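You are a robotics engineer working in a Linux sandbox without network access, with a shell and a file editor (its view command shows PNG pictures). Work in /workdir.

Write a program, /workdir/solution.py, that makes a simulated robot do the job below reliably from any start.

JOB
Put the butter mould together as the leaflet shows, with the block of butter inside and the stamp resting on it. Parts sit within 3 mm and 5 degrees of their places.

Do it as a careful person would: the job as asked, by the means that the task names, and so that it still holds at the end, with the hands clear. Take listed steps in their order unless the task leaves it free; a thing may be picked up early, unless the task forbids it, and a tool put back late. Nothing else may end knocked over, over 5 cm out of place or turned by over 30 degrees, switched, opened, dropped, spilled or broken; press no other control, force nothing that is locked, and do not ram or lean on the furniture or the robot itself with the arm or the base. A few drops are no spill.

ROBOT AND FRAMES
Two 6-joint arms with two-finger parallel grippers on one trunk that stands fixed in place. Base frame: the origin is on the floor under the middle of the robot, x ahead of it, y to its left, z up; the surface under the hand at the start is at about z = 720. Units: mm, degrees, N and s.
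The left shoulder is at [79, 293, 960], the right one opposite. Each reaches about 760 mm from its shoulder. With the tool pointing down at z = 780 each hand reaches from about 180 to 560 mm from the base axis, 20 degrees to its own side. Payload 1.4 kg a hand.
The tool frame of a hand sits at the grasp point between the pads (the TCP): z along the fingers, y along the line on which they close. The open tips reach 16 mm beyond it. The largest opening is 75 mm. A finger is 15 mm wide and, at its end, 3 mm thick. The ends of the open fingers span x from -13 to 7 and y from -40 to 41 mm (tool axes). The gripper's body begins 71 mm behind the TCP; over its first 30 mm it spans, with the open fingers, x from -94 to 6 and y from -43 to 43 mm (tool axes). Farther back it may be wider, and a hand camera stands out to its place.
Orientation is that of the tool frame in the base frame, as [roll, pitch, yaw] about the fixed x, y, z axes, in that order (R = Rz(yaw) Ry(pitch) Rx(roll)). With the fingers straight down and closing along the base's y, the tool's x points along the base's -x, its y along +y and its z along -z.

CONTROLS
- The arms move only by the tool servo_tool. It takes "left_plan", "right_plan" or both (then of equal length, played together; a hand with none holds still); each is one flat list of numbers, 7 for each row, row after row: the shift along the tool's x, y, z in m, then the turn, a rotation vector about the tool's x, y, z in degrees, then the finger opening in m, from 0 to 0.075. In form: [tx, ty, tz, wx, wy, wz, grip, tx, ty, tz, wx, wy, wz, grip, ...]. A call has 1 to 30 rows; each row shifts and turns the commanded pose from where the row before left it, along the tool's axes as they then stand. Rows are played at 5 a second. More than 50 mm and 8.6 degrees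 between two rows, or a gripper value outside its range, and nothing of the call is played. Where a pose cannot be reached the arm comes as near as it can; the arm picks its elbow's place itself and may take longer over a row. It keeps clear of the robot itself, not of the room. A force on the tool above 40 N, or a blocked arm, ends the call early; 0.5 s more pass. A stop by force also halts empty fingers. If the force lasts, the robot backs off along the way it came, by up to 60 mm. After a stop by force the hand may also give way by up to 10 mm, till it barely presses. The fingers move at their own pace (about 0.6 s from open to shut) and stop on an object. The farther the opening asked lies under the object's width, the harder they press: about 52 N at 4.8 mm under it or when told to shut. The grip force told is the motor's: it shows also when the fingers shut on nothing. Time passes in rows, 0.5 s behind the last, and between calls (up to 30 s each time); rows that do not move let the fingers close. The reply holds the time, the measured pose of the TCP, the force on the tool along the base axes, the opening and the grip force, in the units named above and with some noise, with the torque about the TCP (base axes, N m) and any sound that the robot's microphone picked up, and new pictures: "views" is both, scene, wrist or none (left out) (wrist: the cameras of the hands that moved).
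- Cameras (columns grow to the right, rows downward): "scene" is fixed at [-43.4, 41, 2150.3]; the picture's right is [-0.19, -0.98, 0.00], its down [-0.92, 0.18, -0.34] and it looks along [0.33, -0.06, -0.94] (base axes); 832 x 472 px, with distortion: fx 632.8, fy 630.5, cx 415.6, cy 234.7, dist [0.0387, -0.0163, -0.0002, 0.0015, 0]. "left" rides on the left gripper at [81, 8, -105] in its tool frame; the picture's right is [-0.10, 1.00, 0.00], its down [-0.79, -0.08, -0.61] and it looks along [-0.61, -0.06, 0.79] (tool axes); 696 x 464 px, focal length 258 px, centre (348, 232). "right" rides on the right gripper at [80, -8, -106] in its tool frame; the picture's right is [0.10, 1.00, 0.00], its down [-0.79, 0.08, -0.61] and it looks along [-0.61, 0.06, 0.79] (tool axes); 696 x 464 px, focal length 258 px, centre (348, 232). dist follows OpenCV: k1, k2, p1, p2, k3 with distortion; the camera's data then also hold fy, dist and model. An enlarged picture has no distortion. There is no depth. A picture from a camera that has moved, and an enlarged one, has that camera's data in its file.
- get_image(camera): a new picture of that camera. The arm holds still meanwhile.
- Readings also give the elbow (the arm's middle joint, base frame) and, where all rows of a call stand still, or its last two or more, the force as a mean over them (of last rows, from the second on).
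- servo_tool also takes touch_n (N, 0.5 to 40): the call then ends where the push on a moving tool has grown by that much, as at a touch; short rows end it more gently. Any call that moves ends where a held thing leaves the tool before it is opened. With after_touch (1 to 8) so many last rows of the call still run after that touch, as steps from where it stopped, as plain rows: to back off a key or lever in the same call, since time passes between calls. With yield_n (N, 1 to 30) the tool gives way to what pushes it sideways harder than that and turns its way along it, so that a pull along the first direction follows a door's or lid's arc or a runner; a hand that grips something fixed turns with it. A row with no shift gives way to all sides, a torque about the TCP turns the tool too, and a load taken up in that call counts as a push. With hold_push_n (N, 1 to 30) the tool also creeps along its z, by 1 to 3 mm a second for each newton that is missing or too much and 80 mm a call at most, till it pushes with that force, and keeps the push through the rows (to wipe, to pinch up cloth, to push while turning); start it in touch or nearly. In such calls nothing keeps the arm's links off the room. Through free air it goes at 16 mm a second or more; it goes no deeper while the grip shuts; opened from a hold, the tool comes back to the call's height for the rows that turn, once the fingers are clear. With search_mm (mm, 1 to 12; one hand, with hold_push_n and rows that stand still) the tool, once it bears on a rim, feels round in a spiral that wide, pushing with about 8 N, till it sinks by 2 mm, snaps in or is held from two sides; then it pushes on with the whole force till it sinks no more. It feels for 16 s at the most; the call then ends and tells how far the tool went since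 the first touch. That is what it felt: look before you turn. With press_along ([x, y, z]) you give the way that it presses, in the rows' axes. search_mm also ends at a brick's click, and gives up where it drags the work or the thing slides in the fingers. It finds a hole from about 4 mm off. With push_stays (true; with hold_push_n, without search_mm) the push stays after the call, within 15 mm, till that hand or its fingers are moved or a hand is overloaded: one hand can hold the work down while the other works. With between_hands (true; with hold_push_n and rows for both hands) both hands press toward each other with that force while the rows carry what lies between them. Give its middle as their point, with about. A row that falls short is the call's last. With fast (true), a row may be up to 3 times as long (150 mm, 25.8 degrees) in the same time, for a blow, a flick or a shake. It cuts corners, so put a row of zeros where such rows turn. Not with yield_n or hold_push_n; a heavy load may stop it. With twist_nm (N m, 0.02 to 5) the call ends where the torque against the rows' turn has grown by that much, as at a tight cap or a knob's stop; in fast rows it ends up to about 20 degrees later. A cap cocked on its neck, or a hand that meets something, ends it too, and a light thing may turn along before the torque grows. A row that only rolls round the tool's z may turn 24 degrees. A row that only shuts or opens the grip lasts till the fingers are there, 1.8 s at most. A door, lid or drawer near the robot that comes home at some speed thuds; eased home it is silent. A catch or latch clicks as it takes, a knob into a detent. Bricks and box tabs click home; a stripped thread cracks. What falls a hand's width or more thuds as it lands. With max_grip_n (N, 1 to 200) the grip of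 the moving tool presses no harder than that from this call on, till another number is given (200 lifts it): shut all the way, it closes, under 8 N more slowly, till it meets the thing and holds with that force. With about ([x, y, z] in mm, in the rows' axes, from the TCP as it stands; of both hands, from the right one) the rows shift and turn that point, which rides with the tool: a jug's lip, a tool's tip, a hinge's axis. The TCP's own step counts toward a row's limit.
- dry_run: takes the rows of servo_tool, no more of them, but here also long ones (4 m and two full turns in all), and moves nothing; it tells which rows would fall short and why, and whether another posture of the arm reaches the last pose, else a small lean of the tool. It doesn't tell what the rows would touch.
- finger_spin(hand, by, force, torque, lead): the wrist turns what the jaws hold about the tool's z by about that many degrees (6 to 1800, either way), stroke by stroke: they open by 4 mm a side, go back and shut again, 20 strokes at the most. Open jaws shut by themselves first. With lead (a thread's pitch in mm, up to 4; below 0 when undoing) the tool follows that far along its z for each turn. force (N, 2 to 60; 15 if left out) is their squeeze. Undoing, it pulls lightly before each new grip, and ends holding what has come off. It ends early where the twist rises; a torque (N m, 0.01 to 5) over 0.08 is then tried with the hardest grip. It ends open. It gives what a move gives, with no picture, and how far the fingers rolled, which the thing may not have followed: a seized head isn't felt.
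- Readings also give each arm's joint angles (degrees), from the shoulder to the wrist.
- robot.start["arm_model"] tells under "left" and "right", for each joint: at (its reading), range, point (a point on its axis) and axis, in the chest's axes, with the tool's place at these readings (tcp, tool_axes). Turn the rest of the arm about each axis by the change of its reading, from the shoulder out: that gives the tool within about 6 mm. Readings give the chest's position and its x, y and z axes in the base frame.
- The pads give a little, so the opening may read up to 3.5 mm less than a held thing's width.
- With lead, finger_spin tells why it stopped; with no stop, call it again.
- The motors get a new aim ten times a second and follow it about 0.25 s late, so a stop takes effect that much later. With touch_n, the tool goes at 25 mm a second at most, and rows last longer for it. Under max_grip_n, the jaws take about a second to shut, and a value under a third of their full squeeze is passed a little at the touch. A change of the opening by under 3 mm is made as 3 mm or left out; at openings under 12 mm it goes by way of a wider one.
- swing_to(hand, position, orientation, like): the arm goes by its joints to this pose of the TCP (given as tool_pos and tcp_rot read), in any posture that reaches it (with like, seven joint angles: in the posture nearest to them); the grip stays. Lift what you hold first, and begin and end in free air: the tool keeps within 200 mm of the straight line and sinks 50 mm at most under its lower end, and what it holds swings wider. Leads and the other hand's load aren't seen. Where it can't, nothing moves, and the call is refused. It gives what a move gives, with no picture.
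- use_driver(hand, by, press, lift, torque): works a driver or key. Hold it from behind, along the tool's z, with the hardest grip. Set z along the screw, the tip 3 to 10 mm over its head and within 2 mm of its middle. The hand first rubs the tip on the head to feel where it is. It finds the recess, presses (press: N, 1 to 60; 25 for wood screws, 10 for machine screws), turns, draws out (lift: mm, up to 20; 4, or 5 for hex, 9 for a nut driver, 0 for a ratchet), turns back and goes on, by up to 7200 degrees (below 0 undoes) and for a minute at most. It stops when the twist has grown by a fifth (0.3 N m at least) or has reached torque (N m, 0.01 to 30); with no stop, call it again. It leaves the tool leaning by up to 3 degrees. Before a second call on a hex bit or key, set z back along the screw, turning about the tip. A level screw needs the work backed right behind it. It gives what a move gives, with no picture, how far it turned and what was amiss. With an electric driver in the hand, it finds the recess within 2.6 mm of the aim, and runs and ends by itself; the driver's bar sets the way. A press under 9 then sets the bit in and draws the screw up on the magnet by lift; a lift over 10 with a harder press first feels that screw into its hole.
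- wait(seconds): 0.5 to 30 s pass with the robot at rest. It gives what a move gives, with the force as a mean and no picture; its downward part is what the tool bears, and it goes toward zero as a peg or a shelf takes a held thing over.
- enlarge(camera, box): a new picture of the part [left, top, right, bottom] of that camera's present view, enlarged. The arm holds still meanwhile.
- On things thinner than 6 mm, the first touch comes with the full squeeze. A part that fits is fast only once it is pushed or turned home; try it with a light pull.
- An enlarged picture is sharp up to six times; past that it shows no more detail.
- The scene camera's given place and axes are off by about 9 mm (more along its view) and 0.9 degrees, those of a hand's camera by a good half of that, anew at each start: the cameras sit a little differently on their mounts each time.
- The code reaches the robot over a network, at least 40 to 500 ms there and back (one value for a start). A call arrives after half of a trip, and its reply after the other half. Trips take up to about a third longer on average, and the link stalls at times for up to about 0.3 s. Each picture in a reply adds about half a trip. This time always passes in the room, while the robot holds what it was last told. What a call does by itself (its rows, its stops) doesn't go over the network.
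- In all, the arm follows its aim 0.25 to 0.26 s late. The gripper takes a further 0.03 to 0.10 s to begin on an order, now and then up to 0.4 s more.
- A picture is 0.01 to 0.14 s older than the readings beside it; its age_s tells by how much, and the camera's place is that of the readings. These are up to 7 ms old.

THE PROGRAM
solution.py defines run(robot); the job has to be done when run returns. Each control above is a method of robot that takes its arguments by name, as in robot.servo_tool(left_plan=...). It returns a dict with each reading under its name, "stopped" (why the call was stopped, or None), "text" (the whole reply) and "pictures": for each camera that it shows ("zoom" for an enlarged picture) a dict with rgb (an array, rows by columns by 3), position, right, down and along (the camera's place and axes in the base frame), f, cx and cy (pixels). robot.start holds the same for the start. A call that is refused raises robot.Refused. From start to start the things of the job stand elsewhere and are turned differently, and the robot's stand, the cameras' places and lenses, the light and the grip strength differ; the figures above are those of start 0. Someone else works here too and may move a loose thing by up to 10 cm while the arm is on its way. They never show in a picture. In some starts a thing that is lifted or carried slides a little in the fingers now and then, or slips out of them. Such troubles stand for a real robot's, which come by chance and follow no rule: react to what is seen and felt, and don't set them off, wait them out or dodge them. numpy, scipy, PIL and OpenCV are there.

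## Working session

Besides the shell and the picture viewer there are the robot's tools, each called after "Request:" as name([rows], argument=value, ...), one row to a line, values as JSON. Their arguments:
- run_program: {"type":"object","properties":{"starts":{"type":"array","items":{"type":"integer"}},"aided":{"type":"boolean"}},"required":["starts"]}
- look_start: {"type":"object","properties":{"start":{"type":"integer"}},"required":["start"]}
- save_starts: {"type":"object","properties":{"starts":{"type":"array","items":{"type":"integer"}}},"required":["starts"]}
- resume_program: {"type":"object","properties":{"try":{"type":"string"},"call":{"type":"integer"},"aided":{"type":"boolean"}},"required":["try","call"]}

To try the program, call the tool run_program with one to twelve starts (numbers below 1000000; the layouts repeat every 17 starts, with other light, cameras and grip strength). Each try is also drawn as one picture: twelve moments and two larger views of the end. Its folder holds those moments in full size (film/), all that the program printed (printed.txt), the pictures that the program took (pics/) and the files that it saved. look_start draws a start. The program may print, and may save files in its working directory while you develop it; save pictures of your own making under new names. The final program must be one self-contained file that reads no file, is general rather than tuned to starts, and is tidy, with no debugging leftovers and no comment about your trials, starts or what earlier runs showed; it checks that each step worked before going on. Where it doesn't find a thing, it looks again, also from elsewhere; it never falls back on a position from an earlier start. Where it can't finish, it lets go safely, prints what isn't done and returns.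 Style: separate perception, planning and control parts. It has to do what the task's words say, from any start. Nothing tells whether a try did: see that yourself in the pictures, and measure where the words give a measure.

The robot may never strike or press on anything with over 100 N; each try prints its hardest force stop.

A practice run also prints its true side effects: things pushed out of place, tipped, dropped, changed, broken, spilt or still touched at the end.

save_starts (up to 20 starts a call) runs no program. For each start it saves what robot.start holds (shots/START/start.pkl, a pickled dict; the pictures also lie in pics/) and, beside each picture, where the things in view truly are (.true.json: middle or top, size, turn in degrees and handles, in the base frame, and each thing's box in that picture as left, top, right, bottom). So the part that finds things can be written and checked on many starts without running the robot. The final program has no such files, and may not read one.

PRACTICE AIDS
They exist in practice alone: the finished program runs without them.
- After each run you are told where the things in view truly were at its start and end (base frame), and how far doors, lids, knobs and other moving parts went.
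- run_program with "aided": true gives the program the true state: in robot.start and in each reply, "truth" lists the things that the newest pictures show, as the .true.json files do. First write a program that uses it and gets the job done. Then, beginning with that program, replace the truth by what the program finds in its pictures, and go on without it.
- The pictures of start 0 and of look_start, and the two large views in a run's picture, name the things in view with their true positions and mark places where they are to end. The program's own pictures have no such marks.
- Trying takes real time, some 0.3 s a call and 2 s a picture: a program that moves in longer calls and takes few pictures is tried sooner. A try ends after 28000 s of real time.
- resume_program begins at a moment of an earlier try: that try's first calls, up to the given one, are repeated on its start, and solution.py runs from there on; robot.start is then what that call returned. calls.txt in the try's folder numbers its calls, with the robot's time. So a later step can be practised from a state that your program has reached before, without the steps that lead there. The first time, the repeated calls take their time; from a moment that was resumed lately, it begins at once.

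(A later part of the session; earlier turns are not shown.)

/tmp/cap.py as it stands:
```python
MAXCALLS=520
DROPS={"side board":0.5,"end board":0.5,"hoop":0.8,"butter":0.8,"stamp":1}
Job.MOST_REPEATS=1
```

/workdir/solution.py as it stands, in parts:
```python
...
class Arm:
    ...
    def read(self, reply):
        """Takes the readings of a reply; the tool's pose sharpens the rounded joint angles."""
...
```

```bash
cd /workdir; cat src/30_fit.py src/35_detect.py
```

```text
# ----------------------------------------------------------------------------
# Perception
# ----------------------------------------------------------------------------

class Link:
    """An uncertain transform. Chains of links place the cameras and the parts."""

    def __init__(self, value):
        self.value, self.slots = value, None

    def matrix(self):
        return self.value

    def basis(self):
        """The twist, in the link's own frame, for a unit change of each parameter."""
        return np.eye(6)

    def moved(self, value, change):
        return value @ from_twist(change)


def chain_pose(chain):
    return functools.reduce(np.matmul, (link.matrix() for link in chain))


class Belief:
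    """The joint uncertainty of all links (an error-state Kalman filter)."""

    def __init__(self):
        self.links, self.covariance = [], np.zeros((0, 0))

    def add(self, link, spread):
        link.slots = slice(6 * len(self.links), 6 * len(self.links) + 6)
        self.links.append(link)
        self.covariance = np.pad(self.covariance, (0, 6))
        self.loosen(link, spread)
        return link

    def loosen(self, link, spread, axes=np.eye(4)):
        root = adjoint(axes) * np.asarray(spread, float)
        self.covariance[link.slots, link.slots] += root @ root.T

    def reset(self, link, value):
        link.value = value
        self.covariance[link.slots, :] = self.covariance[:, link.slots] = 0

    def attach(self, link, change):
        """Moves a link's end by an exact transform."""
        carry = np.eye(len(self.covariance))
        carry[link.slots, link.slots] = adjoint(inverse(change))
        link.value, self.covariance = link.value @ change, carry @ self.covariance @ carry.T

    def save(self):
        return [link.value for link in self.links], self.covariance.copy()

    def restore(self, saved, change=None):
        self.covariance = saved[1].copy()
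        for link, value in zip(self.links, saved[0]):
            link.value = value if change is None else link.moved(value, change[link.slots])

    def jacobian(self, chain):
        """How the end of a chain twists (robot's frame) with every parameter."""
        result, frame = np.zeros((6, len(self.covariance))), np.eye(4)
        for link in chain:
            frame = frame @ link.matrix()
            result[:, link.slots] += adjoint(frame) @ link.basis()
        return result

    def spread(self, chain, other):
        """The standard deviations of one chain's end against another's, in its own frame."""
        relative = adjoint(inverse(chain_pose(chain))) @ (self.jacobian(chain) - self.jacobian(other))
        return np.sqrt(np.diag(relative @ self.covariance @ relative.T))

    def sighted(self, chain, camera, spread):
        """Notes that a chain's end lies within `spread` mm of the camera's sight line to where it is believed to be."""
        origin = chain_pose(chain)[:3, 3]
        ray = origin - chain_pose(camera)[:3, 3]
        relative = adjoint(shift(*-origin))[:3] @ (self.jacobian(chain) - self.jacobian(camera))
        rows = (np.eye(3) - np.outer(ray, ray) / (ray @ ray)) @ relative
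        shared = rows @ self.covariance
        self.covariance = self.covariance - shared.T @ np.linalg.solve(shared @ rows.T + spread ** 2 * np.eye(3), shared)


class Body:
    """A shape at the end of a chain of links."""

    def __init__(self, name, shape, link):
        self.name, self.shape, self.link, self.parent = name, shape, link, None

    @property
    def chain(self):
        return (self.parent.chain if self.parent else []) + [self.link]

    @property
    def pose(self):
        return chain_pose(self.chain)


class View:
    """An undistorted picture, taken by the camera at the end of a chain."""

    def __init__(self, camera, picture, chain):
        self.camera, self.chain, rgb = camera, chain, np.ascontiguousarray(picture["rgb"])
        self.focal = np.array([picture["f"], picture.get("fy", picture["f"])], float)
        self.centre = np.array([picture["cx"], picture["cy"]], float) - 0.5
        if np.any(picture.get("dist", 0)):
            matrix = np.vstack([np.c_[np.diag(self.focal), self.centre], (0, 0, 1)])
            rgb = cv2.undistort(rgb, matrix, np.array(picture["dist"], float))
        self.size = np.array(rgb.shape[1::-1])
        self.image = cv2.GaussianBlur(rgb.astype(np.float32), (0, 0), 0.7)

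    @property
    def pose(self):
        return chain_pose(self.chain)

    def pixels(self, in_camera):
        return in_camera[..., :2] / np.maximum(in_camera[..., 2:], 1) * self.focal + self.centre

    def project(self, points):
        return self.pixels(apply(inverse(self.pose), points))

    def shows(self, pixels, margin=0):
        return ((pixels >= margin) & (pixels <= self.size - 1 - margin)).all(axis=-1)

    def colours(self, pixels):
        pixels = pixels.astype(np.float32)
        return cv2.remap(self.image, pixels[..., 0], pixels[..., 1], cv2.INTER_LINEAR, borderMode=cv2.BORDER_REPLICATE)


def free_sight(points, eye, solids):
    """What share of the way to each point lies in front of all solids. A solid is a pose and its boxes."""
    shares = np.ones(len(points))
    for frame, boxes in solids:
        local = inverse(frame)
        ends, start = apply(local, points), apply(local, eye)
        hull = np.array([[boxes[:, 0].min(axis=0), boxes[:, 1].max(axis=0)]])
        suspects = np.flatnonzero(first_hits(hull, start, ends) < shares)
        if len(suspects):
            shares[suspects] = np.minimum(shares[suspects], first_hits(boxes, start, ends[suspects]))
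    return shares


def hidden(points, eye, solids):
    return free_sight(points, eye, solids) < 1


class EdgeSamples:
    """The visible edge points of some bodies, and how they move across their edges in a picture."""

    def __init__(self, belief, view, bodies, solids):
        camera, camera_jacobian = view.pose, belief.jacobian(view.chain)
        parts = [self._of_body(view, camera, body, solids, belief.jacobian(body.chain) - camera_jacobian)
                 for body in bodies]
        self.owner = np.concatenate([np.full(len(part[0]), i) for i, part in enumerate(parts)])
        self.pixel, self.normal, self.jacobian, self.outline, self.noise = map(np.concatenate, zip(*parts))

    @staticmethod
    def _of_body(view, camera, body, solids, twist_jacobian):
        shape, frame, eye = body.shape, body.pose, camera[:3, 3]
        to_camera = inverse(camera) @ frame
        index, points, outline = shape.edges_from(apply(inverse(frame), eye))
        outward = (shape.face_a + shape.face_b)[index]
        keep = view.shows(view.pixels(apply(to_camera, points)), 3) & (outline | (shape.radius == 0))
        keep[keep] = ~hidden(apply(frame, (shape.points[index] + 0.05 * outward)[keep]), eye, solids)
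        index, points, outline, outward = index[keep], points[keep], outline[keep], outward[keep]
        seen = apply(to_camera, points)
        pixel = view.pixels(seen)
        tangent = view.pixels(apply(to_camera, points + 0.1 * shape.along[index])) - pixel
        normal = tangent[:, ::-1] * (1, -1) / (np.linalg.norm(tangent, axis=1, keepdims=True) + 1e-9)
        beside = view.pixels(apply(to_camera, points + 0.1 * outward)) - pixel
        normal *= np.where((beside * normal).sum(1) < 0, -1, 1)[:, None]
        slope = normal * view.focal / seen[:, 2:]
        gradient = np.c_[slope, -(slope * seen[:, :2]).sum(1) / seen[:, 2]]
        by_twist = np.c_[gradient, np.radians(np.cross(seen, gradient))]
        # The samples of one edge share its error, so each counts for less the more there are.
        shared = 0.15 ** 2 + ((0.08 + 0.1 * shape.radius) * view.focal[0] / seen[:, 2]) ** 2
        noise = 0.4 ** 2 + shared * np.bincount(shape.edge[index], minlength=1)[shape.edge[index]]
        return pixel, normal, by_twist @ adjoint(inverse(camera)) @ twist_jacobian, outline, noise

    def peaks(self, view, reach, step):
        """Strengths and exact offsets of the picture's edges on a line across each sample."""
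        offsets = step * np.arange(-math.ceil(reach / step) - 2, math.ceil(reach / step) + 3)
        line = self.pixel[:, None] + offsets[None, :, None] * self.normal[:, None]
        tangent = self.normal[:, None, ::-1] * (1, -1)
        profile = sum(view.colours(line + t * tangent) for t in (-1.5, 0, 1.5)) / 3
        contrast = np.linalg.norm(profile[:, 2:] - profile[:, :-2], axis=2) / (2 * step)
        before, here, after = contrast[:, :-2], contrast[:, 1:-1], contrast[:, 2:]
        is_peak = (here > before) & (here >= after) & view.shows(line[:, 2:-2], 1)
        strength = is_peak * np.clip((here / (25 + profile[:, 2:-2].mean(axis=2)) - 0.015) / 0.06, 0, 1)
        exact = offsets[2:-2] + is_peak * step * 0.5 * (before - after) / np.minimum(before - 2 * here + after, -1e-9)
        return strength.astype(np.float32), exact.astype(np.float32)


def search_edges(samples, view, root, rng):
    """Tries many shifts that the belief allows and lets each slide to the nearest edges; gives the best."""
    count, motion = len(samples.pixel), samples.jacobian @ root
    effects, modes = np.linalg.eigh(motion.T @ motion)
    rank = int(np.clip((effects > 0.09 * count).sum(), 1, 12))
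    motion = (motion @ modes[:, -rank:]).astype(np.float32)
    typical = np.percentile(np.linalg.norm(motion, axis=1), 70)
    strength, exact = samples.peaks(view, np.clip(3 * typical + 4, 6, 150), 1.0)
    strength *= np.where(samples.outline, 1.0, 0.6)[:, None].astype(np.float32)
    middle, rows = strength.shape[1] // 2, np.arange(count)
    products = (motion[:, :, None] * motion[:, None, :]).reshape(count, -1)
    guesses = rng.normal(size=(int(np.clip(60 * typical, 40, 900)), rank)).astype(np.float32)
    guesses[0] = 0
    evidence = min(0.3, 60 / count)
    for width in np.geomspace(max(1.2, 0.3 * typical), 1.2, 5):
        kernel = np.exp(-0.5 * (np.arange(-math.ceil(3 * width), math.ceil(3 * width) + 1) / width) ** 2)[None]
        mass, moment = (cv2.filter2D(a, -1, kernel, borderType=cv2.BORDER_CONSTANT) for a in (strength, strength * exact))
        target, trust = moment / np.maximum(mass, 1e-4), mass / (mass + 0.3)
        for _ in range(3):
            cells = np.clip(np.rint(guesses @ motion.T).astype(int) + middle, 0, 2 * middle)
            weights = trust[rows, cells] * (evidence / width ** 2)
            normal = (weights @ products).reshape(-1, rank, rank) + np.eye(rank)
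            guesses = np.linalg.solve(normal, ((weights * target[rows, cells]) @ motion)[..., None])[..., 0].astype(np.float32)
        cells = np.clip(np.rint(guesses @ motion.T).astype(int) + middle, 0, 2 * middle)
        score = 2 * evidence * trust[rows, cells].sum(axis=1) - 0.5 * (guesses ** 2).sum(axis=1)
        guesses = guesses[np.argsort(-score)[:max(20, len(guesses) // 2)]]
    return modes[:, -rank:] @ guesses[0]


def fit_edges(belief, view, bodies, solids, rng):
    """Updates the belief so that the bodies' edges lie on the picture's.

    Returns, for each body, the share of its visible edges that the picture bears out, and their number of samples.
    """
    prior = belief.save()
    values, vectors = np.linalg.eigh(belief.covariance)
    root = vectors * np.sqrt(np.maximum(values, 0))
    change = np.zeros(len(root))
    for stage, reach in enumerate((None, 5, 3, 2, 1.5)):
        samples = EdgeSamples(belief, view, bodies, solids())
        if len(samples.pixel) < 12:
            belief.restore(prior)
            return [(0.0, 0)] * len(bodies)
        if reach is None:
            change = search_edges(samples, view, root, rng)
        else:
            strength, exact = samples.peaks(view, reach, 0.5)
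            best = (strength * np.exp(-0.5 * (exact / (0.6 * reach)) ** 2)).argmax(axis=1)
            strength, offset = (a[np.arange(len(best)), best] for a in (strength, exact))
            motion, step = samples.jacobian @ root, np.zeros(len(root))
            for _ in range(3):
                miss = offset - motion @ step
                weights = strength / samples.noise / (1 + (miss / (0.3 * reach)) ** 2) ** 2
                information = (motion.T * weights) @ motion + np.eye(len(root))
                step = np.linalg.solve(information, motion.T @ (weights * offset) - change)
            change = change + step
        belief.restore(prior, root @ change)
    belief.covariance = root @ np.linalg.solve(information, root.T)
    borne_out = (strength > 0.15) & (np.abs(offset - motion @ step) < 1.0)
    counts = np.where(samples.outline, 1.0, 0.3 + 0.7 * borne_out)
    owned = [samples.owner == i for i in range(len(bodies))]
    return [(borne_out[own].sum() / max(counts[own].sum(), 1), int(own.sum())) for own in owned]


def groove_evidence(view, place, solids):
    """How strongly a view shows a side board's grooves on the face where its model has them; negative for the other.

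    Each probe is a line of points across a groove's place, on a face or on the top edge, with plain wood at both ends.
    """
    spots = [(3.5, 70, 0, 1)] * 3 + [(6, z, 1, 0) for z in range(25, 70, 10)]
    probes = [([(x + step, sign * y, z) for step in (-9.5, -2.5, 0, 2.5, 9.5)], (0, sign * out, up), -sign)
              for x in (52, -52) for sign in (1, -1) for y, z, out, up in spots]
    eye, total = view.pose[:3, 3], 0.0
    for points, normal, vote in probes:
        points = apply(place, points)
        pixels, ray = view.project(points), eye - points[2]
        if (ray @ place[:3, :3] @ normal > 0.35 * np.linalg.norm(ray) and np.linalg.norm(pixels[0] - pixels[-1]) > 16
                and view.shows(pixels).all() and not hidden(points, eye, solids).any()):
            light = np.log(view.colours(pixels[None])[0].mean(axis=1) + 10)
            contrast = np.abs(light[1:-1, None] - light[[0, -1]]).min(axis=1).max()
            total += vote * np.clip(contrast / 0.14 - 1, -1, 1)
    return total
class ColourMaps:
    """How well each pixel of a view fits each material, from 0 to 1."""

    TO_FEATURES = np.array([[0.2, 0.25, 0.05], [1, -1, 0], [0, 0.8, -0.8]], np.float32).T
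    ANY_COLOUR = 4e-4

    def __init__(self, view, solids):
        self.view = view
        gain = np.float32(TABLE_COLOUR / self._table_colour(solids))
        features = (view.image * gain) @ self.TO_FEATURES
        self.fits = np.array([self._likelihood(features, material, 255 * gain) for material in MATERIALS])
        rivals = [self.fits[1:].max(axis=0)] + [self.fits[0]] * (len(MATERIALS) - 1)
        maps = [fit / (fit + rival + self.ANY_COLOUR) for fit, rival in zip(self.fits, rivals)]
        self.plain = self.maps = np.pad(maps, ((0, 0), (1, 1), (1, 1)), constant_values=0.3)

    def _table_colour(self, solids):
        points = np.array(list(itertools.product(range(300, 650, 8), range(-450, 350, 8), [TABLE + 1])))
        pixels = self.view.project(points)
        bare = self.view.shows(pixels) & ~hidden(points, self.view.pose[:3, 3], solids)
        return np.median(self.view.colours(pixels[bare][None])[0], axis=0) if bare.sum() > 50 else np.array(TABLE_COLOUR)

    def _likelihood(self, features, material, brightest):
        shades, nearest = np.minimum(np.float32(material.shades), brightest) @ self.TO_FEATURES, np.float32(np.inf)
        for light, dark in zip(shades, shades[1:]):
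            offset, step = features - light, dark - light
            offset -= np.clip(offset @ step / (step @ step + 1), 0, 1)[..., None] * step
            nearest = np.minimum(nearest, np.einsum("...i,...i", offset, offset))
        return (1 + nearest / (8 * material.scatter ** 2)) ** -5 / material.scatter ** 2

    def discount(self, solids):
        """Lets the pixels that known solids cover count for less."""
        covered = np.zeros(self.plain.shape[1:], np.uint8)
        for frame, boxes in solids:
            for corners in apply(inverse(self.view.pose) @ frame, box_corners(boxes)):
                if corners[:, 2].min() > 20:
                    cv2.fillConvexPoly(covered, cv2.convexHull(np.int32(self.view.pixels(corners) + 1.5)), 1)
        self.maps = self.plain * np.float32(1 - 0.5 * covered)
        self.maps[0, covered > 0] = 0.6

    def cells(self, places, points):
        pixels = self.view.pixels(apply(inverse(self.view.pose) @ places, points))
        return tuple(np.moveaxis(np.clip(pixels + 1.5, 0, self.view.size + 1).astype(np.int32), -1, 0)[::-1])


class Template:
    """Groups of points of one material each: in some things that stand together (kind, pose), and round them.

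    Round them the table should show, and their own material should not.
    """

    def __init__(self, members, rng):
        def within(boxes, count):
            picks = np.array(boxes)[rng.integers(len(boxes), size=count)]
            return rng.uniform(picks[:, 0], picks[:, 1])

        groups, eyes = [], apply(turn("z", np.arange(0, 360, 45)), [(600, 0, 1000)])[:, 0]
        for kind, place in members:
            shape, others = kind.shape, [(frame, one.shape.solid) for one, frame in members if frame is not place]
            inset = (shape.points - 4 * (shape.face_a + shape.face_b))[shape.convex]
            points = rng.permutation(apply(place, np.vstack([rng.choice(inset, 135), within(shape.boxes, 75)])))
            points = points[np.mean([hidden(points, eye, others) for eye in eyes], axis=0) < 0.3]
            if len(points) > 50:
                groups.append((kind.material, points[:70]))
            if kind.marks:
                groups.append((kind.marks[0], apply(place, within(kind.marks[1], 30))))
        corners = np.vstack([apply(place, kind.shape.corners) for kind, place in members])
        ground = within([(corners.min(axis=0) - 18, corners.max(axis=0) + 18)], 3000) * (1, 1, 0)
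        gaps = np.min([box_distance(kind.shape.boxes, apply(inverse(place), ground)) for kind, place in members], axis=0)
        ring = ground[(gaps > 7) & (gaps < 16)]
        groups += [(TABLE_TOP, ring[:40]), (groups[0][0], ring[40:80])]
        self.points = np.vstack([points for _, points in groups])
        self.materials = np.array([MATERIALS.index(material) for material, points in groups for _ in points])
        self.groups = np.repeat(np.eye(len(groups)), [len(points) for _, points in groups], axis=0)
        self.weights = np.r_[np.full(len(groups) - 2, 0.65 / (len(groups) - 2)), 0.12, 0.23]
        self.inside, self.unwanted = ~self.groups[:, -2:].any(axis=1), self.groups[:, -1]

    def _score(self, values, picks):
        """The groups' mean fits, multiplied so that each of them has to be there."""
        groups, values = self.groups[picks], np.abs(self.unwanted[picks] - values)
        return np.exp(np.log((values @ groups + 0.6) / (groups.sum(axis=0) + 1)) @ self.weights)

    def likely_places(self, colours, rng):
        """Where on the table the things may be: pairs of a score and a pose."""
        def scores(guesses, picks=slice(None)):
            places = shift(guesses[..., 0], guesses[..., 1], TABLE) @ turn("z", guesses[..., 2])
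            return self._score(colours.maps[(self.materials[picks], *colours.cells(places, self.points[picks]))], picks)

        grid = np.stack(np.meshgrid(np.arange(100, 1000, 12.0), np.arange(-800, 700, 12.0), 0), axis=-1).reshape(-1, 3)
        grid[:, 2] = rng.uniform(0, 360, len(grid))
        grid = grid[np.argsort(-scores(grid, self.inside))[:1200], None] + np.outer(np.arange(0, 360, 15), (0, 0, 1))
        grid, seeds = grid.reshape(-1, 3), np.zeros((0, 3))
        for guess in grid[np.argsort(-scores(grid, slice(None, None, 2)))[:3000]]:
            if len(seeds) < 24 and (np.abs((guess - seeds + 180) % 360 - 180) > (30, 30, 25)).any(axis=1).all():
                seeds = np.vstack([seeds, guess])
        for step in (10, 8, 6, 4, 3, 2):
            guesses = seeds[:, None] + step * np.vstack([np.zeros(3), rng.normal(size=(60, 3))])
            seeds = guesses[np.arange(len(seeds)), scores(guesses).argmax(axis=1)]
        return [(score, shift(x, y, TABLE) @ turn("z", yaw)) for score, (x, y, yaw) in zip(scores(seeds), seeds)]

    def match(self, colours, place, own, others):
        """The score at one place, from the points that no solid hides; None if most are out of sight."""
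        view, points = colours.view, apply(place, self.points) + (0, 0, 1)
        eye, inside = view.pose[:3, 3], self.inside
        seen = view.shows(view.project(points)) & ~hidden(points, eye, others) & (inside | ~hidden(points, eye, own))
        if seen[inside].mean() < 0.5:
            return None
        return self._score(colours.plain[(self.materials[seen], *colours.cells(place, self.points[seen]))], seen)


class Silhouette:
    """How much of its own colour a part would cover in a picture, where no known thing accounts for that colour."""

    FAR = 4000.0

    def __init__(self, colours, layers):
        """The layers are what is known to be in the picture: pairs of some solids and their material."""
        self.colours, view = colours, colours.view
        pixels = np.dstack(np.meshgrid(*(np.arange(0.5, size, 2) for size in view.size)))
        far = apply(view.pose, self.FAR * np.insert((pixels - view.centre) / view.focal, 2, 1, axis=2)).reshape(-1, 3)
        shares = np.reshape([free_sight(far, view.pose[:3, 3], solids) for solids, _ in layers], (-1, *pixels.shape[:2]))
        whole = np.ix_(np.arange(view.size[1]) // 2, np.arange(view.size[0]) // 2)
        expected = np.array([MATERIALS.index(material) for _, material in layers])[shares.argmin(axis=0)[whole]]
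        rival = np.take_along_axis(colours.fits, expected[None], 0) + colours.fits[0] + colours.ANY_COLOUR
        table = cv2.erode(np.uint8(colours.plain[0] > 0.7), np.ones((5, 5)))
        if table.any():
            cv2.fillConvexPoly(table, cv2.convexHull(cv2.findNonZero(table)), 1)
        self.votes = np.minimum(np.pad((colours.fits - rival) / (colours.fits + rival), ((0, 0), (1, 1), (1, 1))), table)
        self.depth = np.pad(self.FAR * shares.min(axis=0)[whole], 1)

    def evidence(self, places, points, materials):
        """From 1 where the picture shows a point's material to -1 where it doesn't; 0 where the point is hidden."""
        cells = self.colours.cells(places, points)
        depths = apply(inverse(self.colours.view.pose) @ places, points)[..., 2]
        return self.votes[(materials, *cells)] * (depths < self.depth[cells] + 4)

    def score(self, places, points, normals, materials):
        """The evidence of the surface that faces the camera, by its area in the picture."""
        eyes = (inverse(places) @ self.colours.view.pose)[..., :3, 3]
        areas = np.maximum(eyes / np.linalg.norm(eyes, axis=-1, keepdims=True) @ normals.T, 0)
        return 4 * (areas * self.evidence(places, points, materials)).mean(axis=-1)


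def tumbled_places(kind, silhouettes, rng):
    """The poses of all sorts in which a part may lie, the likeliest first; each with the picture that shows it best."""
    points, normals = kind.shape.surface(240, rng)
    materials = np.full(len(points), MATERIALS.index(kind.material))
    if kind.marks:
        materials[box_distance(kind.shape.boxes, points) > 0.5] = MATERIALS.index(kind.marks[0])
    points = points - kind.shape.middle

    def scores(places, count=None):
        surface = points[:count], normals[:count], materials[:count]
        return np.array([silhouette.score(places, *surface) for silhouette in silhouettes]) - 3e-4 * places[..., 2, 3]

    spots = np.mgrid[150:900:8, -700:600:8, TABLE + 6:TABLE + 130:12].reshape(3, -1).T
    evidence = sum(silhouette.evidence(np.eye(4), spots, MATERIALS.index(kind.material)) for silhouette in silhouettes)
    spots = spots[np.argsort(-evidence)[(1500 * rng.random(16000) ** 2).astype(int)]]
    places = pose(Rotation.random(len(spots), rng).as_matrix(), spots) @ shift(*-rng.choice(points, len(spots)).T)
    places = places[np.argsort(-scores(places, 80).sum(axis=0))[:160]]
    for step in (12, 10, 8, 7, 6, 5, 4, 3, 2, 1.5):
        twists = step * np.vstack([np.zeros(6), rng.normal(size=(50, 6)) * rng.random((50, 1))])
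        guesses = places[:, None] @ [from_twist(twist * (1, 1, 1, 2.5, 1.5, 1.5)) for twist in twists]
        totals = scores(guesses).sum(axis=0)
        best = np.argsort(-totals.max(axis=1))[:int(0.85 * len(places))]
        places = guesses[best, totals.argmax(axis=1)[best]]
    return [(silhouettes[best].colours, place @ shift(*-kind.shape.middle))
            for best, place in zip(scores(places).argmax(axis=0), places)]


def distinct(candidates, shape):
    """Leaves out the pairs of a picture and a pose that are much like an earlier one."""
    kept = []
    for source, place in candidates:
        gaps = (np.linalg.norm(apply(place, shape.corners)[:, None] - apply(earlier, shape.corners), axis=2)
                for picture, earlier in kept if picture is source)
        if all(gap.min(axis=1).max() > 15 for gap in gaps):
            kept.append((source, place))
    return kept
```

```bash
cd /workdir; cat dev/build.py dev/brief.sh dev/span.sh dev/all_detect.sh; printf 'MAXCALLS=620\n' > /tmp/cap.py; python3 dev/build.py dev/harness.py /tmp/cap.py; python3 -c "import ast;ast.parse(open('solution.py').read())"; nproc; free -g; df -h /workdir | tail -1
```

```text
"""python3 dev/build.py [test.py] -> solution.py"""
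import glob,sys
parts=[open(f).read().strip('\n') for f in sorted(glob.glob('/workdir/src/*.py'))]+[open(f).read().strip('\n') for f in sys.argv[1:]]
open('/workdir/solution.py','w').write('\n\n\n'.join(parts)+'\n')
#!/bin/bash
# brief log: plans, mishaps, results
grep -E "===|MISHAP|SEATED|STOP|SOUND|taken|push_home False|survey|END|Error" $1/log.txt | cut -c1-170
#!/bin/bash
# span.sh rundir from to
awk -v a=$2 -v b=$3 '{n=substr($1,2)+0} n>=a && n<=b' $1/log.txt | cut -c1-${4:-135}
cd /workdir/dev; export OMP_NUM_THREADS=1 OPENBLAS_NUM_THREADS=1
timeout 550 python3 t_detect.py 17 18 19 20 21 22 23 24 25 > /tmp/a.txt & sleep 1; timeout 550 python3 t_detect.py 26 27 28 29 30 31 32 33 > /tmp/b.txt; wait; cat /tmp/a.txt /tmp/b.txt
2
               total        used        free      shared  buff/cache   available
Mem:               3           0           3           0           0           3
Swap:              0           0           0
/dev/vda        252G  3.5G   78G   5% /
```

Request:
run_program(starts=[1,2,3,5,6,9,10,11], aided=true)

```text
start 1: the program ran to its end; ended at 179 s after 86 calls; force stops 0; side effects: none; picture: runs/023_start1/film.png
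truly, at the start (base frame, mm): butter mould base middle [340.0, 32.0, 731.0], turned -87.0 degrees; grooved side board middle [612.0, 238.0, 763.0], turned -113.0 degrees; dark end board middle [392.0, 238.0, 758.0], turned -106.0 degrees; grooved side board middle [539.0, 269.0, 763.0], turned -113.0 degrees; dark end board middle [409.0, 296.0, 758.0], turned -106.0 degrees; mould hoop middle [683.0, -251.0, 728.0], turned -101.0 degrees; block of cold butter middle [550.0, -99.0, 753.0], turned 169.0 degrees; butter stamp middle [563.0, -417.0, 749.0], turned -105.0 degrees; short board rack middle [400.0, 267.0, 732.0], turned -16.0 degrees; long board rack middle [576.0, 254.0, 732.0], turned -113.0 degrees; butter slab middle [505.0, -96.0, 725.0], turned -104.0 degrees
truly, at the end (base frame, mm): butter mould base middle [340.0, 32.0, 731.0], turned -86.0 degrees; grooved side board middle [373.0, 33.0, 767.0], turned -87.0 degrees; dark end board middle [390.0, 239.0, 758.0], turned -107.0 degrees; grooved side board middle [491.0, 290.0, 730.0], turned -113.0 degrees; dark end board middle [407.0, 296.0, 758.0], turned -107.0 degrees; mould hoop middle [683.0, -251.0, 728.0], turned -101.0 degrees; block of cold butter middle [550.0, -99.0, 753.0], turned 169.0 degrees; butter stamp middle [563.0, -417.0, 749.0], turned -105.0 degrees; short board rack middle [398.0, 268.0, 732.0], turned -17.0 degrees; long board rack middle [576.0, 254.0, 732.0], turned -113.0 degrees
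Trouble: the side board lies otherwise than thought
Trouble: the side board left the fingers
Trouble: no hand has a way to make the next step
Trouble: no hand has a way to make the next step
Trouble: no hand has a way to make the next step
Trouble: no hand has a way to make the next step
Trouble: no hand has a way to make the next step
Trouble: no hand has a way to make the next step
Not in place: side board, end board, end board, hoop, butter, stamp

start 2: the program ran to its end; ended at 1235 s after 604 calls; force stops 0; side effects: none; picture: runs/023_start2/film.png
truly, at the start (base frame, mm): butter mould base middle [629.0, -29.0, 731.0], turned -108.0 degrees; grooved side board middle [780.0, 175.0, 763.0], turned -167.0 degrees; dark end board middle [510.0, 117.0, 758.0], turned -97.0 degrees; grooved side board middle [762.0, 253.0, 763.0], turned -167.0 degrees; dark end board middle [517.0, 177.0, 758.0], turned -97.0 degrees; mould hoop middle [400.0, -368.0, 728.0], turned 131.0 degrees; block of cold butter middle [364.0, -94.0, 751.0], turned -41.0 degrees; butter stamp middle [207.0, -198.0, 749.0], turned -137.0 degrees; butter slab middle [328.0, -35.0, 725.0], turned -122.0 degrees; short board rack middle [513.0, 147.0, 732.0], turned -7.0 degrees
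truly, at the end (base frame, mm): butter mould base middle [627.0, -29.0, 731.0], turned -108.0 degrees; grooved side board middle [596.0, -18.0, 767.0], turned 72.0 degrees; dark end board middle [610.0, -78.0, 772.0], turned -108.0 degrees; grooved side board middle [659.0, -39.0, 767.0], turned -109.0 degrees; dark end board middle [645.0, 21.0, 772.0], turned -109.0 degrees; mould hoop middle [627.0, -29.0, 794.0], turned 71.0 degrees; block of cold butter middle [624.0, -30.0, 765.0], turned 71.0 degrees; butter stamp middle [627.0, -26.0, 817.0], turned 71.0 degrees; whey pail middle [494.0, -639.0, 790.0], turned -131.0 degrees; short board rack middle [513.0, 146.0, 732.0], turned -5.0 degrees
Trouble: the side board lies otherwise than thought
Trouble: the left arm has no free way
Trouble: the left arm was stopped: out of reach
Trouble: the left arm has no free way
Trouble: the left arm was stopped: out of reach
Trouble: the right arm was stopped: out of reach
Trouble: the right arm has no free way
The mould is put together.

start 3: the program ran to its end; ended at 856 s after 485 calls; force stops 0; side effects: none; picture: runs/023_start3/film.png
truly, at the start (base frame, mm): butter mould base middle [487.0, 50.0, 731.0], turned 173.0 degrees; grooved side board middle [614.0, 312.0, 763.0], turned -104.0 degrees; dark end board middle [384.0, 261.0, 758.0], turned -100.0 degrees; grooved side board middle [537.0, 331.0, 763.0], turned -104.0 degrees; dark end board middle [395.0, 320.0, 758.0], turned -100.0 degrees; mould hoop middle [621.0, -243.0, 728.0], turned 79.0 degrees; block of cold butter middle [367.0, -486.0, 743.0], turned -145.0 degrees; butter stamp middle [561.0, -468.0, 749.0], turned 97.0 degrees; short board rack middle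 [390.0, 291.0, 732.0], turned -10.0 degrees; long board rack middle [575.0, 321.0, 732.0], turned -104.0 degrees; butter slab middle [376.0, -220.0, 725.0], turned -88.0 degrees
truly, at the end (base frame, mm): butter mould base middle [487.0, 51.0, 731.0], turned 173.0 degrees; grooved side board middle [491.0, 84.0, 767.0], turned -7.0 degrees; dark end board middle [435.0, 58.0, 772.0], turned 173.0 degrees; grooved side board middle [482.0, 18.0, 767.0], turned 173.0 degrees; dark end board middle [538.0, 44.0, 772.0], turned 173.0 degrees; mould hoop middle [486.0, 51.0, 794.0], turned 173.0 degrees; block of cold butter middle [486.0, 52.0, 765.0], turned 173.0 degrees; butter stamp middle [485.0, 52.0, 817.0], turned 173.0 degrees; short board rack middle [390.0, 291.0, 732.0], turned -10.0 degrees; butter slab middle [376.0, -220.0, 725.0], turned -88.0 degrees; long board rack middle [579.0, 320.0, 732.0], turned -104.0 degrees
Trouble: the hoop left the fingers
Trouble: the hoop left the fingers
Trouble: the butter left the fingers
Trouble: the stamp left the fingers
The mould is put together.

start 5: the program ran to its end; ended at 542 s after 316 calls; force stops 0; side effects: none; picture: runs/023_start5/film.png
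truly, at the start (base frame, mm): butter mould base middle [434.0, 125.0, 731.0], turned -170.0 degrees; grooved side board middle [540.0, 369.0, 763.0], turned -62.0 degrees; dark end board middle [358.0, 270.0, 758.0], turned -90.0 degrees; grooved side board middle [470.0, 331.0, 763.0], turned -62.0 degrees; dark end board middle [358.0, 330.0, 758.0], turned -90.0 degrees; mould hoop middle [562.0, -239.0, 728.0], turned 94.0 degrees; block of cold butter middle [492.0, -31.0, 743.0], turned -79.0 degrees; butter stamp middle [400.0, -344.0, 749.0], turned 103.0 degrees; short board rack middle [358.0, 300.0, 732.0], turned 0.0 degrees; butter slab middle [381.0, -191.0, 725.0], turned -85.0 degrees; long board rack middle [505.0, 350.0, 732.0], turned -62.0 degrees
truly, at the end (base frame, mm): butter mould base middle [434.0, 125.0, 731.0], turned -170.0 degrees; grooved side board middle [440.0, 92.0, 767.0], turned -170.0 degrees; dark end board middle [485.0, 133.0, 772.0], turned -170.0 degrees; grooved side board middle [428.0, 158.0, 767.0], turned 10.0 degrees; dark end board middle [383.0, 115.0, 772.0], turned -170.0 degrees; mould hoop middle [434.0, 125.0, 794.0], turned -170.0 degrees; block of cold butter middle [434.0, 125.0, 765.0], turned 10.0 degrees; butter stamp middle [436.0, 123.0, 817.0], turned -170.0 degrees; short board rack middle [358.0, 300.0, 732.0], turned 0.0 degrees; long board rack middle [504.0, 350.0, 732.0], turned -62.0 degrees; butter slab middle [381.0, -191.0, 725.0], turned -85.0 degrees
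The mould is put together.

start 6: the program ran to its end; ended at 713 s after 377 calls; force stops 0; side effects: none; picture: runs/023_start6/film.png
truly, at the start (base frame, mm): butter mould base middle [443.0, 58.0, 731.0], turned 149.0 degrees; grooved side board middle [688.0, 313.0, 763.0], turned -77.0 degrees; dark end board middle [322.0, 254.0, 758.0], turned -93.0 degrees; grooved side board middle [610.0, 295.0, 763.0], turned -77.0 degrees; dark end board middle [325.0, 314.0, 758.0], turned -93.0 degrees; mould hoop middle [344.0, -379.0, 728.0], turned -69.0 degrees; block of cold butter middle [590.0, -128.0, 743.0], turned 140.0 degrees; butter stamp middle [550.0, -258.0, 749.0], turned 62.0 degrees; short board rack middle [323.0, 284.0, 732.0], turned -3.0 degrees; butter slab middle [349.0, -198.0, 725.0], turned -93.0 degrees; long board rack middle [649.0, 304.0, 732.0], turned -77.0 degrees
truly, at the end (base frame, mm): butter mould base middle [441.0, 58.0, 731.0], turned 149.0 degrees; grooved side board middle [458.0, 87.0, 767.0], turned -31.0 degrees; dark end board middle [396.0, 85.0, 772.0], turned -31.0 degrees; grooved side board middle [424.0, 29.0, 767.0], turned 149.0 degrees; dark end board middle [485.0, 31.0, 772.0], turned -31.0 degrees; mould hoop middle [440.0, 58.0, 794.0], turned -31.0 degrees; block of cold butter middle [441.0, 59.0, 765.0], turned 149.0 degrees; butter stamp middle [439.0, 59.0, 817.0], turned 149.0 degrees; short board rack middle [323.0, 284.0, 732.0], turned -4.0 degrees; butter slab middle [349.0, -198.0, 725.0], turned -93.0 degrees; long board rack middle [641.0, 305.0, 732.0], turned -74.0 degrees
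The mould is put together.

start 9: the program ran to its end; ended at 618 s after 348 calls; force stops 0; side effects: none; picture: runs/023_start9/film.png
truly, at the start (base frame, mm): butter mould base middle [534.0, -118.0, 731.0], turned -110.0 degrees; grooved side board middle [551.0, 132.0, 763.0], turned -101.0 degrees; dark end board middle [332.0, 141.0, 758.0], turned -76.0 degrees; grooved side board middle [472.0, 147.0, 763.0], turned -101.0 degrees; dark end board middle [318.0, 199.0, 758.0], turned -76.0 degrees; mould hoop middle [548.0, -475.0, 728.0], turned 31.0 degrees; block of cold butter middle [298.0, -286.0, 749.0], turned -85.0 degrees; butter stamp middle [364.0, -500.0, 749.0], turned 52.0 degrees; butter slab middle [368.0, -358.0, 725.0], turned -94.0 degrees; short board rack middle [325.0, 170.0, 732.0], turned 14.0 degrees; long board rack middle [511.0, 140.0, 732.0], turned -101.0 degrees; butter mould leaflet middle [786.0, -114.0, 853.0], turned -82.0 degrees
truly, at the end (base frame, mm): butter mould base middle [361.0, -49.0, 731.0], turned -92.0 degrees; grooved side board middle [328.0, -49.0, 767.0], turned 88.0 degrees; dark end board middle [360.0, -102.0, 772.0], turned -92.0 degrees; grooved side board middle [395.0, -51.0, 767.0], turned -92.0 degrees; dark end board middle [364.0, 2.0, 772.0], turned -92.0 degrees; mould hoop middle [361.0, -50.0, 794.0], turned 88.0 degrees; block of cold butter middle [361.0, -48.0, 765.0], turned 88.0 degrees; butter stamp middle [362.0, -51.0, 817.0], turned 88.0 degrees; butter slab middle [368.0, -358.0, 725.0], turned -94.0 degrees; short board rack middle [325.0, 173.0, 732.0], turned 13.0 degrees; long board rack middle [511.0, 140.0, 732.0], turned -101.0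 degrees
Trouble: the side board lies otherwise than thought
The mould is put together.

start 10: the program ran to its end; ended at 1229 s after 620 calls; force stops 0; side effects: bm butter broken; picture: runs/023_start10/film.png
truly, at the start (base frame, mm): butter mould base middle [456.0, 2.0, 731.0], turned -119.0 degrees; grooved side board middle [535.0, 302.0, 763.0], turned -85.0 degrees; dark end board middle [351.0, 225.0, 758.0], turned -82.0 degrees; grooved side board middle [455.0, 296.0, 763.0], turned -85.0 degrees; dark end board middle [343.0, 284.0, 758.0], turned -82.0 degrees; mould hoop middle [490.0, -351.0, 728.0], turned 87.0 degrees; block of cold butter middle [346.0, -190.0, 753.0], turned 8.0 degrees; butter stamp middle [300.0, -522.0, 749.0], turned -165.0 degrees; butter slab middle [337.0, -236.0, 725.0], turned -89.0 degrees; short board rack middle [347.0, 255.0, 732.0], turned 8.0 degrees; long board rack middle [495.0, 299.0, 732.0], turned -85.0 degrees
truly, at the end (base frame, mm): butter mould base middle [455.0, 3.0, 731.0], turned -118.0 degrees; grooved side board middle [425.0, 19.0, 767.0], turned 62.0 degrees; dark end board middle [479.0, 49.0, 772.0], turned -118.0 degrees; grooved side board middle [484.0, -13.0, 767.0], turned -118.0 degrees; dark end board middle [430.0, -42.0, 772.0], turned -118.0 degrees; mould hoop middle [455.0, 4.0, 794.0], turned 62.0 degrees; block of cold butter middle [339.0, -151.0, 749.0], turned -180.0 degrees; butter stamp middle [300.0, -522.0, 749.0], turned -165.0 degrees; butter slab middle [337.0, -237.0, 725.0], turned -89.0 degrees; short board rack middle [347.0, 257.0, 732.0], turned 7.0 degrees; long board rack middle [495.0, 299.0, 732.0], turned -85.0 degrees
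Trouble: the butter left the fingers
Trouble: the fingers did not close on the butter
Trouble: the fingers did not close on the butter
Trouble: the fingers did not get round the butter
Trouble: the fingers did not close on the butter
Trouble: the butter is not where it was
Trouble: the butter is nowhere to be seen
Trouble: the butter is nowhere to be seen
Trouble: the base is nowhere to be seen
ENOUGH

start 11: the program ran to its end; ended at 1284 s after 596 calls; force stops 0; side effects: bm butter broken; picture: runs/023_start11/film.png
truly, at the start (base frame, mm): butter mould base middle [530.0, -119.0, 731.0], turned -121.0 degrees; grooved side board middle [691.0, 196.0, 763.0], turned -68.0 degrees; dark end board middle [497.0, 142.0, 758.0], turned -91.0 degrees; grooved side board middle [617.0, 165.0, 763.0], turned -68.0 degrees; dark end board middle [498.0, 202.0, 758.0], turned -91.0 degrees; mould hoop middle [605.0, -445.0, 728.0], turned -83.0 degrees; block of cold butter middle [359.0, -274.0, 743.0], turned 88.0 degrees; butter stamp middle [475.0, -516.0, 749.0], turned -91.0 degrees; butter slab middle [444.0, -338.0, 725.0], turned -92.0 degrees; short board rack middle [498.0, 172.0, 732.0], turned -1.0 degrees
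truly, at the end (base frame, mm): butter mould base middle [445.0, -96.0, 731.0], turned -104.0 degrees; grooved side board middle [412.0, -89.0, 767.0], turned 76.0 degrees; dark end board middle [432.0, -147.0, 772.0], turned -104.0 degrees; grooved side board middle [477.0, -104.0, 767.0], turned -104.0 degrees; dark end board middle [456.0, -45.0, 772.0], turned -104.0 degrees; mould hoop middle [444.0, -96.0, 794.0], turned -104.0 degrees; block of cold butter middle [356.0, -274.0, 743.0], turned 92.0 degrees; butter stamp middle [475.0, -516.0, 749.0], turned -91.0 degrees; butter slab middle [444.0, -338.0, 725.0], turned -92.0 degrees; short board rack middle [498.0, 171.0, 732.0], turned -1.0 degrees
Trouble: the side board lies otherwise than thought
Trouble: the side board left the fingers
Trouble: the side board is not where it was
Trouble: the side board left the fingers
Trouble: the right arm has no free way
Trouble: the fingers did not close on the butter
Trouble: the butter is not where it was
Trouble: the fingers did not close on the butter
Trouble: the butter is not where it was
Trouble: the fingers did not close on the butter
Trouble: the butter is not where it was
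Trouble: the butter is not where it was
Trouble: the butter is not where it was
Trouble: the fingers did not close on the butter
Trouble: the butter lies otherwise than thought
Trouble: the butter is not where it was
Not in place: butter, stamp
```

```bash
cd /workdir; dev/brief.sh runs/023_start11 | tail -50
```

```text
[159 446s] === PLAN side board right cost 1.2 [-25.6   0.   58.7   0.  -30.    0. ] SEAT [ -0.  -33.5]
[180 490s]  taken, width 11.4 in hand [ 2.  -0.6  2.4 -0.4 -0.2  0. ]
[186 497s] MISHAP the side board is not where it was in deliver
[187 500s] STOP servo_tool stopped in row 1 (right hand): the held thing left the tool; the commanded pose is now the measured one []
[187 500s] MISHAP the side board left the fingers in rise
[197 510s]  survey 101 lost []
[197 510s] === PLAN side board right cost 7.0 [  0.4 -16.7  35.   87.8  23.5  23.5] TABLE [707.8 -66.2] [321.4  90.2]
[211 546s]  taken, width 69.2 in hand [-3.5  0.9 -0.2  0.1 -0.   0.2]
[219 563s] === PLAN side board right cost 1.5 [52.  0. 61.  0.  0.  0.] SEAT [ -0.  -33.5]
[220 565s] MISHAP the right arm has no free way in travel
[221 569s] === PLAN side board right cost 3.5 [52.  0. 61.  0.  0.  0.] SEAT [ -0.  -33.5]
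[235 594s]  taken, width 11.4 in hand [-1.4  0.   1.1  0.1  0.6  0. ]
[258 636s]  SEATED side board
[258 636s] === PLAN end board left cost 0.4 [ -4.9   0.   50.6   0.  -20.    0. ] SEAT [-52.   0.]
[273 666s]  taken, width 9.1 in hand [ 1.   0.4  0.9  0.4 -0.2 -0. ]
[336 789s]  SEATED end board
[336 789s] === PLAN end board left cost 1.9 [ -2.2   0.   48.7   0.  -40.    0. ] SEAT [52.  0.]
[350 813s]  taken, width 9.1 in hand [-0.2 -0.  -0.4 -0.1 -0.4 -0.2]
[386 887s]  SEATED end board
[386 887s] === PLAN hoop right cost 4.1 [-73.1  -4.9  21.6  15.7 -15.7  89. ] SEAT [0. 0.]
[400 915s]  taken, width 11.0 in hand [-0.   4.4  2.7  0.9 -0.4  0.2]
[422 951s]  SEATED hoop
[422 951s] === PLAN butter right cost 0.9 [  3.  -0.  51.   0.   0. 180.] SEAT [0. 0.]
[434 976s] MISHAP the fingers did not close on the butter in take
[435 981s] === PLAN butter right cost 0.9 [-3.  0. 51.  0.  0.  0.] SEAT [0. 0.]
[444 994s] MISHAP the butter is not where it was in take
[452 1004s]  survey 205 lost []
[452 1004s] === PLAN butter right cost 0.9 [-3.  0. 51.  0.  0.  0.] SEAT [0. 0.]
[474 1050s] MISHAP the fingers did not close on the butter in take
[475 1055s] === PLAN butter right cost 2.9 [  3.  -0.  51.   0.   0. 180.] SEAT [0. 0.]
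[481 1064s] MISHAP the butter is not where it was in take
[489 1072s]  survey 229 lost []
[489 1072s] === PLAN butter right cost 2.9 [  3.  -0.  51.   0.   0. 180.] SEAT [0. 0.]
[504 1106s] MISHAP the fingers did not close on the butter in take
[505 1112s] === PLAN butter right cost 2.9 [-3.  0. 51.  0.  0.  0.] SEAT [0. 0.]
[511 1121s] MISHAP the butter is not where it was in take
[519 1129s]  survey 251 lost []
[519 1129s] === PLAN butter right cost 2.9 [-3.  0. 51.  0.  0.  0.] SEAT [0. 0.]
[524 1146s] MISHAP the butter is not where it was in take
[532 1154s]  survey 266 lost []
[532 1154s] === PLAN butter right cost 2.9 [-3.  0. 51.  0.  0.  0.] SEAT [0. 0.]
[537 1170s] MISHAP the butter is not where it was in take
[545 1178s]  survey 281 lost []
[545 1178s] === PLAN butter right cost 2.9 [-3.  0. 51.  0.  0.  0.] SEAT [0. 0.]
[559 1211s] MISHAP the fingers did not close on the butter in take
[560 1216s] === PLAN butter right cost 4.9 [  3.  -0.  51.   0.   0. 180.] SEAT [0. 0.]
[565 1225s] MISHAP the butter lies otherwise than thought in take
[566 1228s] === PLAN butter right cost 4.9 [  3.  -0.  51.   0.   0. 180.] SEAT [0. 0.]
[594 1272s] MISHAP the butter is not where it was in take
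[596 1284s] END real 2801 s cpu 280 s
```

```bash
cd /workdir; dev/brief.sh runs/023_start10 | tail -50 | head -34
```

```text
[236 440s]  SEATED hoop
[236 440s] === PLAN butter left cost 2.1 [ 0.4 -0.5 51.7  3.9 30.   1. ] SEAT [0. 0.]
[251 473s]  taken, width 48.6 in hand [ 1.1 -1.  -3.  -0.8 -1.3 -0.2]
[252 480s] STOP servo_tool stopped in row 26 (left hand): the held thing left the tool; the commanded pose is now the measured one []
[252 480s] MISHAP the butter left the fingers in travel
[260 487s]  survey 128 lost []
[260 487s] === PLAN butter left cost 1.4 [  3.  -0.  51.   0.   0. 180.] SEAT [0. 0.]
[277 532s] MISHAP the fingers did not close on the butter in take
[278 536s] === PLAN butter right cost 2.3 [  4.   -0.   50.4  15.7  -0.  179.3] SEAT [0. 0.]
[294 566s] MISHAP the fingers did not close on the butter in take
[295 571s] === PLAN butter left cost 3.7 [  3.    0.4  51.    0.    6.3 179.9] SEAT [0. 0.]
[324 630s] MISHAP the fingers did not get round the butter in take
[325 633s] === PLAN butter left cost 3.3 [ 0.4  0.  51.7  0.  30.   0. ] SEAT [0. 0.]
[345 665s] MISHAP the fingers did not close on the butter in take
[346 670s] === PLAN butter right cost 6.3 [  4.9   0.3  49.6  31.1   6.2 176.5] SEAT [0. 0.]
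[353 684s] MISHAP the butter is not where it was in take
[364 692s]  survey 176 lost ['butter']
[374 707s]  survey 194 lost ['butter']
[385 725s]  survey 212 lost ['butter']
[390 744s]  survey 218 lost ['butter']
[398 761s]  survey 230 lost ['butter']
[403 781s]  survey 237 lost ['butter']
[408 799s]  survey 243 lost ['butter']
[417 815s]  survey 257 lost ['butter']
[428 831s]  survey 275 lost ['butter']
[428 831s] MISHAP the butter is nowhere to be seen in _advance
[438 845s]  survey 293 lost ['butter']
[448 860s]  survey 311 lost ['butter']
[459 878s]  survey 329 lost ['butter']
[464 897s]  survey 335 lost ['butter']
[472 914s]  survey 347 lost ['butter']
[483 934s]  survey 365 lost ['butter']
[488 955s]  survey 371 lost ['butter']
[497 971s]  survey 385 lost ['butter']
```

```bash
cd /workdir; dev/span.sh runs/023_start11 422 475; ls runs/023_start11 | grep -v ov_ | head -80 | tr '\n' ' '; sed -n 425,440p runs/023_start11/calls.txt | cut -c1-250
```

```text
[422 951s]    look 185 r B=0.70 S=0.96 S=0.95 E=0.92 E=0.99 H=0.95 B(1,-4,-1) H<0,0,-0>
[422 951s]   REL [-0.1 -0.5 -0.1 -0.   0.2  0.1] base [446.4 -99.6] -104.1
[422 951s]  SEATED hoop
[422 951s] === PLAN butter right cost 0.9 [  3.  -0.  51.   0.   0. 180.] SEAT [0. 0.]
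[425 960s]    look 186 r Bu=0.98 Bu(-0,-2,-0)
[427 963s]    look 187 r Bu=0.74 Bu(-0,-2,-0)
[430 967s]    look 188 r Bu=0.99 Bu(-0,-2,-1)
[434 976s] MISHAP the fingers did not close on the butter in take
[434 976s]  > rise
[434 976s]  > rise
[435 981s] === PLAN butter right cost 0.9 [-3.  0. 51.  0.  0.  0.] SEAT [0. 0.]
[439 990s]    look 189 r Bu=0.30 Bu(-0,-2,-1)
[440 990s]    look 190 r Bu=0.53 Bu(0,-7,-2)
[442 994s]    look 191 r Bu=0.39 Bu(0,-7,-2)
[443 994s]    look 192 r Bu=0.24 Bu(0,-7,-2)
[444 994s]    look 193 l Bu=0.20 Bu(0,-7,-2)
[444 994s] MISHAP the butter is not where it was in take
[444 994s]  > rise
[444 994s]  > rise
[449 1004s]    look 194 s B=0.81 LR=0.95 S=0.93 S=0.95 SR=0.80 E=1.00 E=0.95 H=0.86 Lf=0.99 St=- Sl=0.79 B(1,-2,-1) Sl(0,-3,-0)
[449 1004s]    look 195 l B=0.79 LR=0.91 S=0.90 S=0.97 SR=0.92 E=0.94 E=0.89 H=0.97 Lf=0.79 St=0.83 Sl=0.65 B(1,-2,0) Sl(0,-3,-0)
[449 1004s]    look 196 r B=0.92 LR=0.87 S=0.99 S=0.99 SR=0.93 E=0.99 E=0.98 H=0.99 Lf=0.98 St=0.95 Sl=0.82 B(1,-2,0) Sl(0,-3,-0)
[452 1004s]    look 197 s Bu=0.81 Bu(1,-2,-2)
[452 1004s]    look 198 l Bu=0.31 Bu(1,-2,-2)
[452 1004s]    look 199 r Bu=0.35 Bu(1,-2,-2)
[452 1004s]    look 200 s Bu=0.78 Bu(1,-3,-2)
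[452 1004s]    look 201 l Bu=0.35 Bu(1,-3,-2)
[452 1004s]    look 202 r Bu=0.24 Bu(1,-3,-2)
[452 1004s]  find butter True [ 363.6 -277.9  718.2] -94 tilt 10 (1,-3,-2)
[452 1004s]  survey 205 lost []
[452 1004s] === PLAN butter right cost 0.9 [-3.  0. 51.  0.  0.  0.] SEAT [0. 0.]
[455 1022s]    look 206 r Bu=0.44 Bu(1,-3,-2)
[456 1022s]    look 207 r Bu=0.64 Bu(4,-5,-5)
[458 1025s]    look 208 r Bu=0.30 Bu(4,-5,-5)
[459 1025s]    look 209 r Bu=0.50 Bu(2,-7,-6)
[460 1025s]    look 210 l Bu=0.56 Bu(2,-9,-3)
[465 1035s]    look 211 r Bu=0.52 Bu(1,-7,-2)
[466 1035s]    look 212 r Bu=0.51 Bu(1,-6,-4)
[470 1043s]    look 213 r Bu=0.45 Bu(1,-6,-4)
[471 1043s]    look 214 r Bu=0.59 Bu(1,-8,-4)
[474 1050s] MISHAP the fingers did not close on the butter in take
[474 1050s]  > rise
[474 1050s]  > rise
[475 1055s] === PLAN butter right cost 2.9 [  3.  -0.  51.   0.   0. 180.] SEAT [0. 0.]
calls.txt film film.png find_086.pkl find_194.pkl fit_010.pkl fit_013.pkl fit_014.pkl fit_017.pkl fit_035.pkl fit_079.pkl fit_080.pkl fit_081.pkl fit_082.pkl fit_083.pkl fit_084.pkl fit_095.pkl fit_118.pkl fit_120.pkl fit_127.pkl fit_144.pkl fit_146.pkl fit_153.pkl fit_174.pkl fit_176.pkl fit_178.pkl fit_180.pkl fit_182.pkl fit_184.pkl fit_189.pkl fit_190.pkl fit_191.pkl fit_192.pkl fit_193.pkl fit_195.pkl log.txt moves.pkl pics printed.txt solution.py state_000.pkl state_042.pkl state_046.pkl state_065.pkl state_079.pkl state_128.pkl state_159.pkl state_186.pkl state_187.pkl state_219.pkl state_220.pkl state_258.pkl state_336.pkl state_386.pkl state_422.pkl state_434.pkl state_444.pkl state_474.pkl state_481.pkl state_504.pkl state_511.pkl state_524.pkl state_537.pkl state_559.pkl state_565.pkl 425 960.4 s enlarge
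426 962.6 s servo_tool
427 962.8 s enlarge
428 965.1 s servo_tool
429 967.4 s servo_tool
430 967.6 s enlarge
431 971.4 s servo_tool
432 973.2 s servo_tool
433 974.5 s servo_tool
434 976.0 s servo_tool
435 981.1 s servo_tool
436 982.6 s servo_tool
437 989.4 s servo_tool
438 990.5 s servo_tool
439 990.7 s enlarge
440 991.1 s enlarge
```

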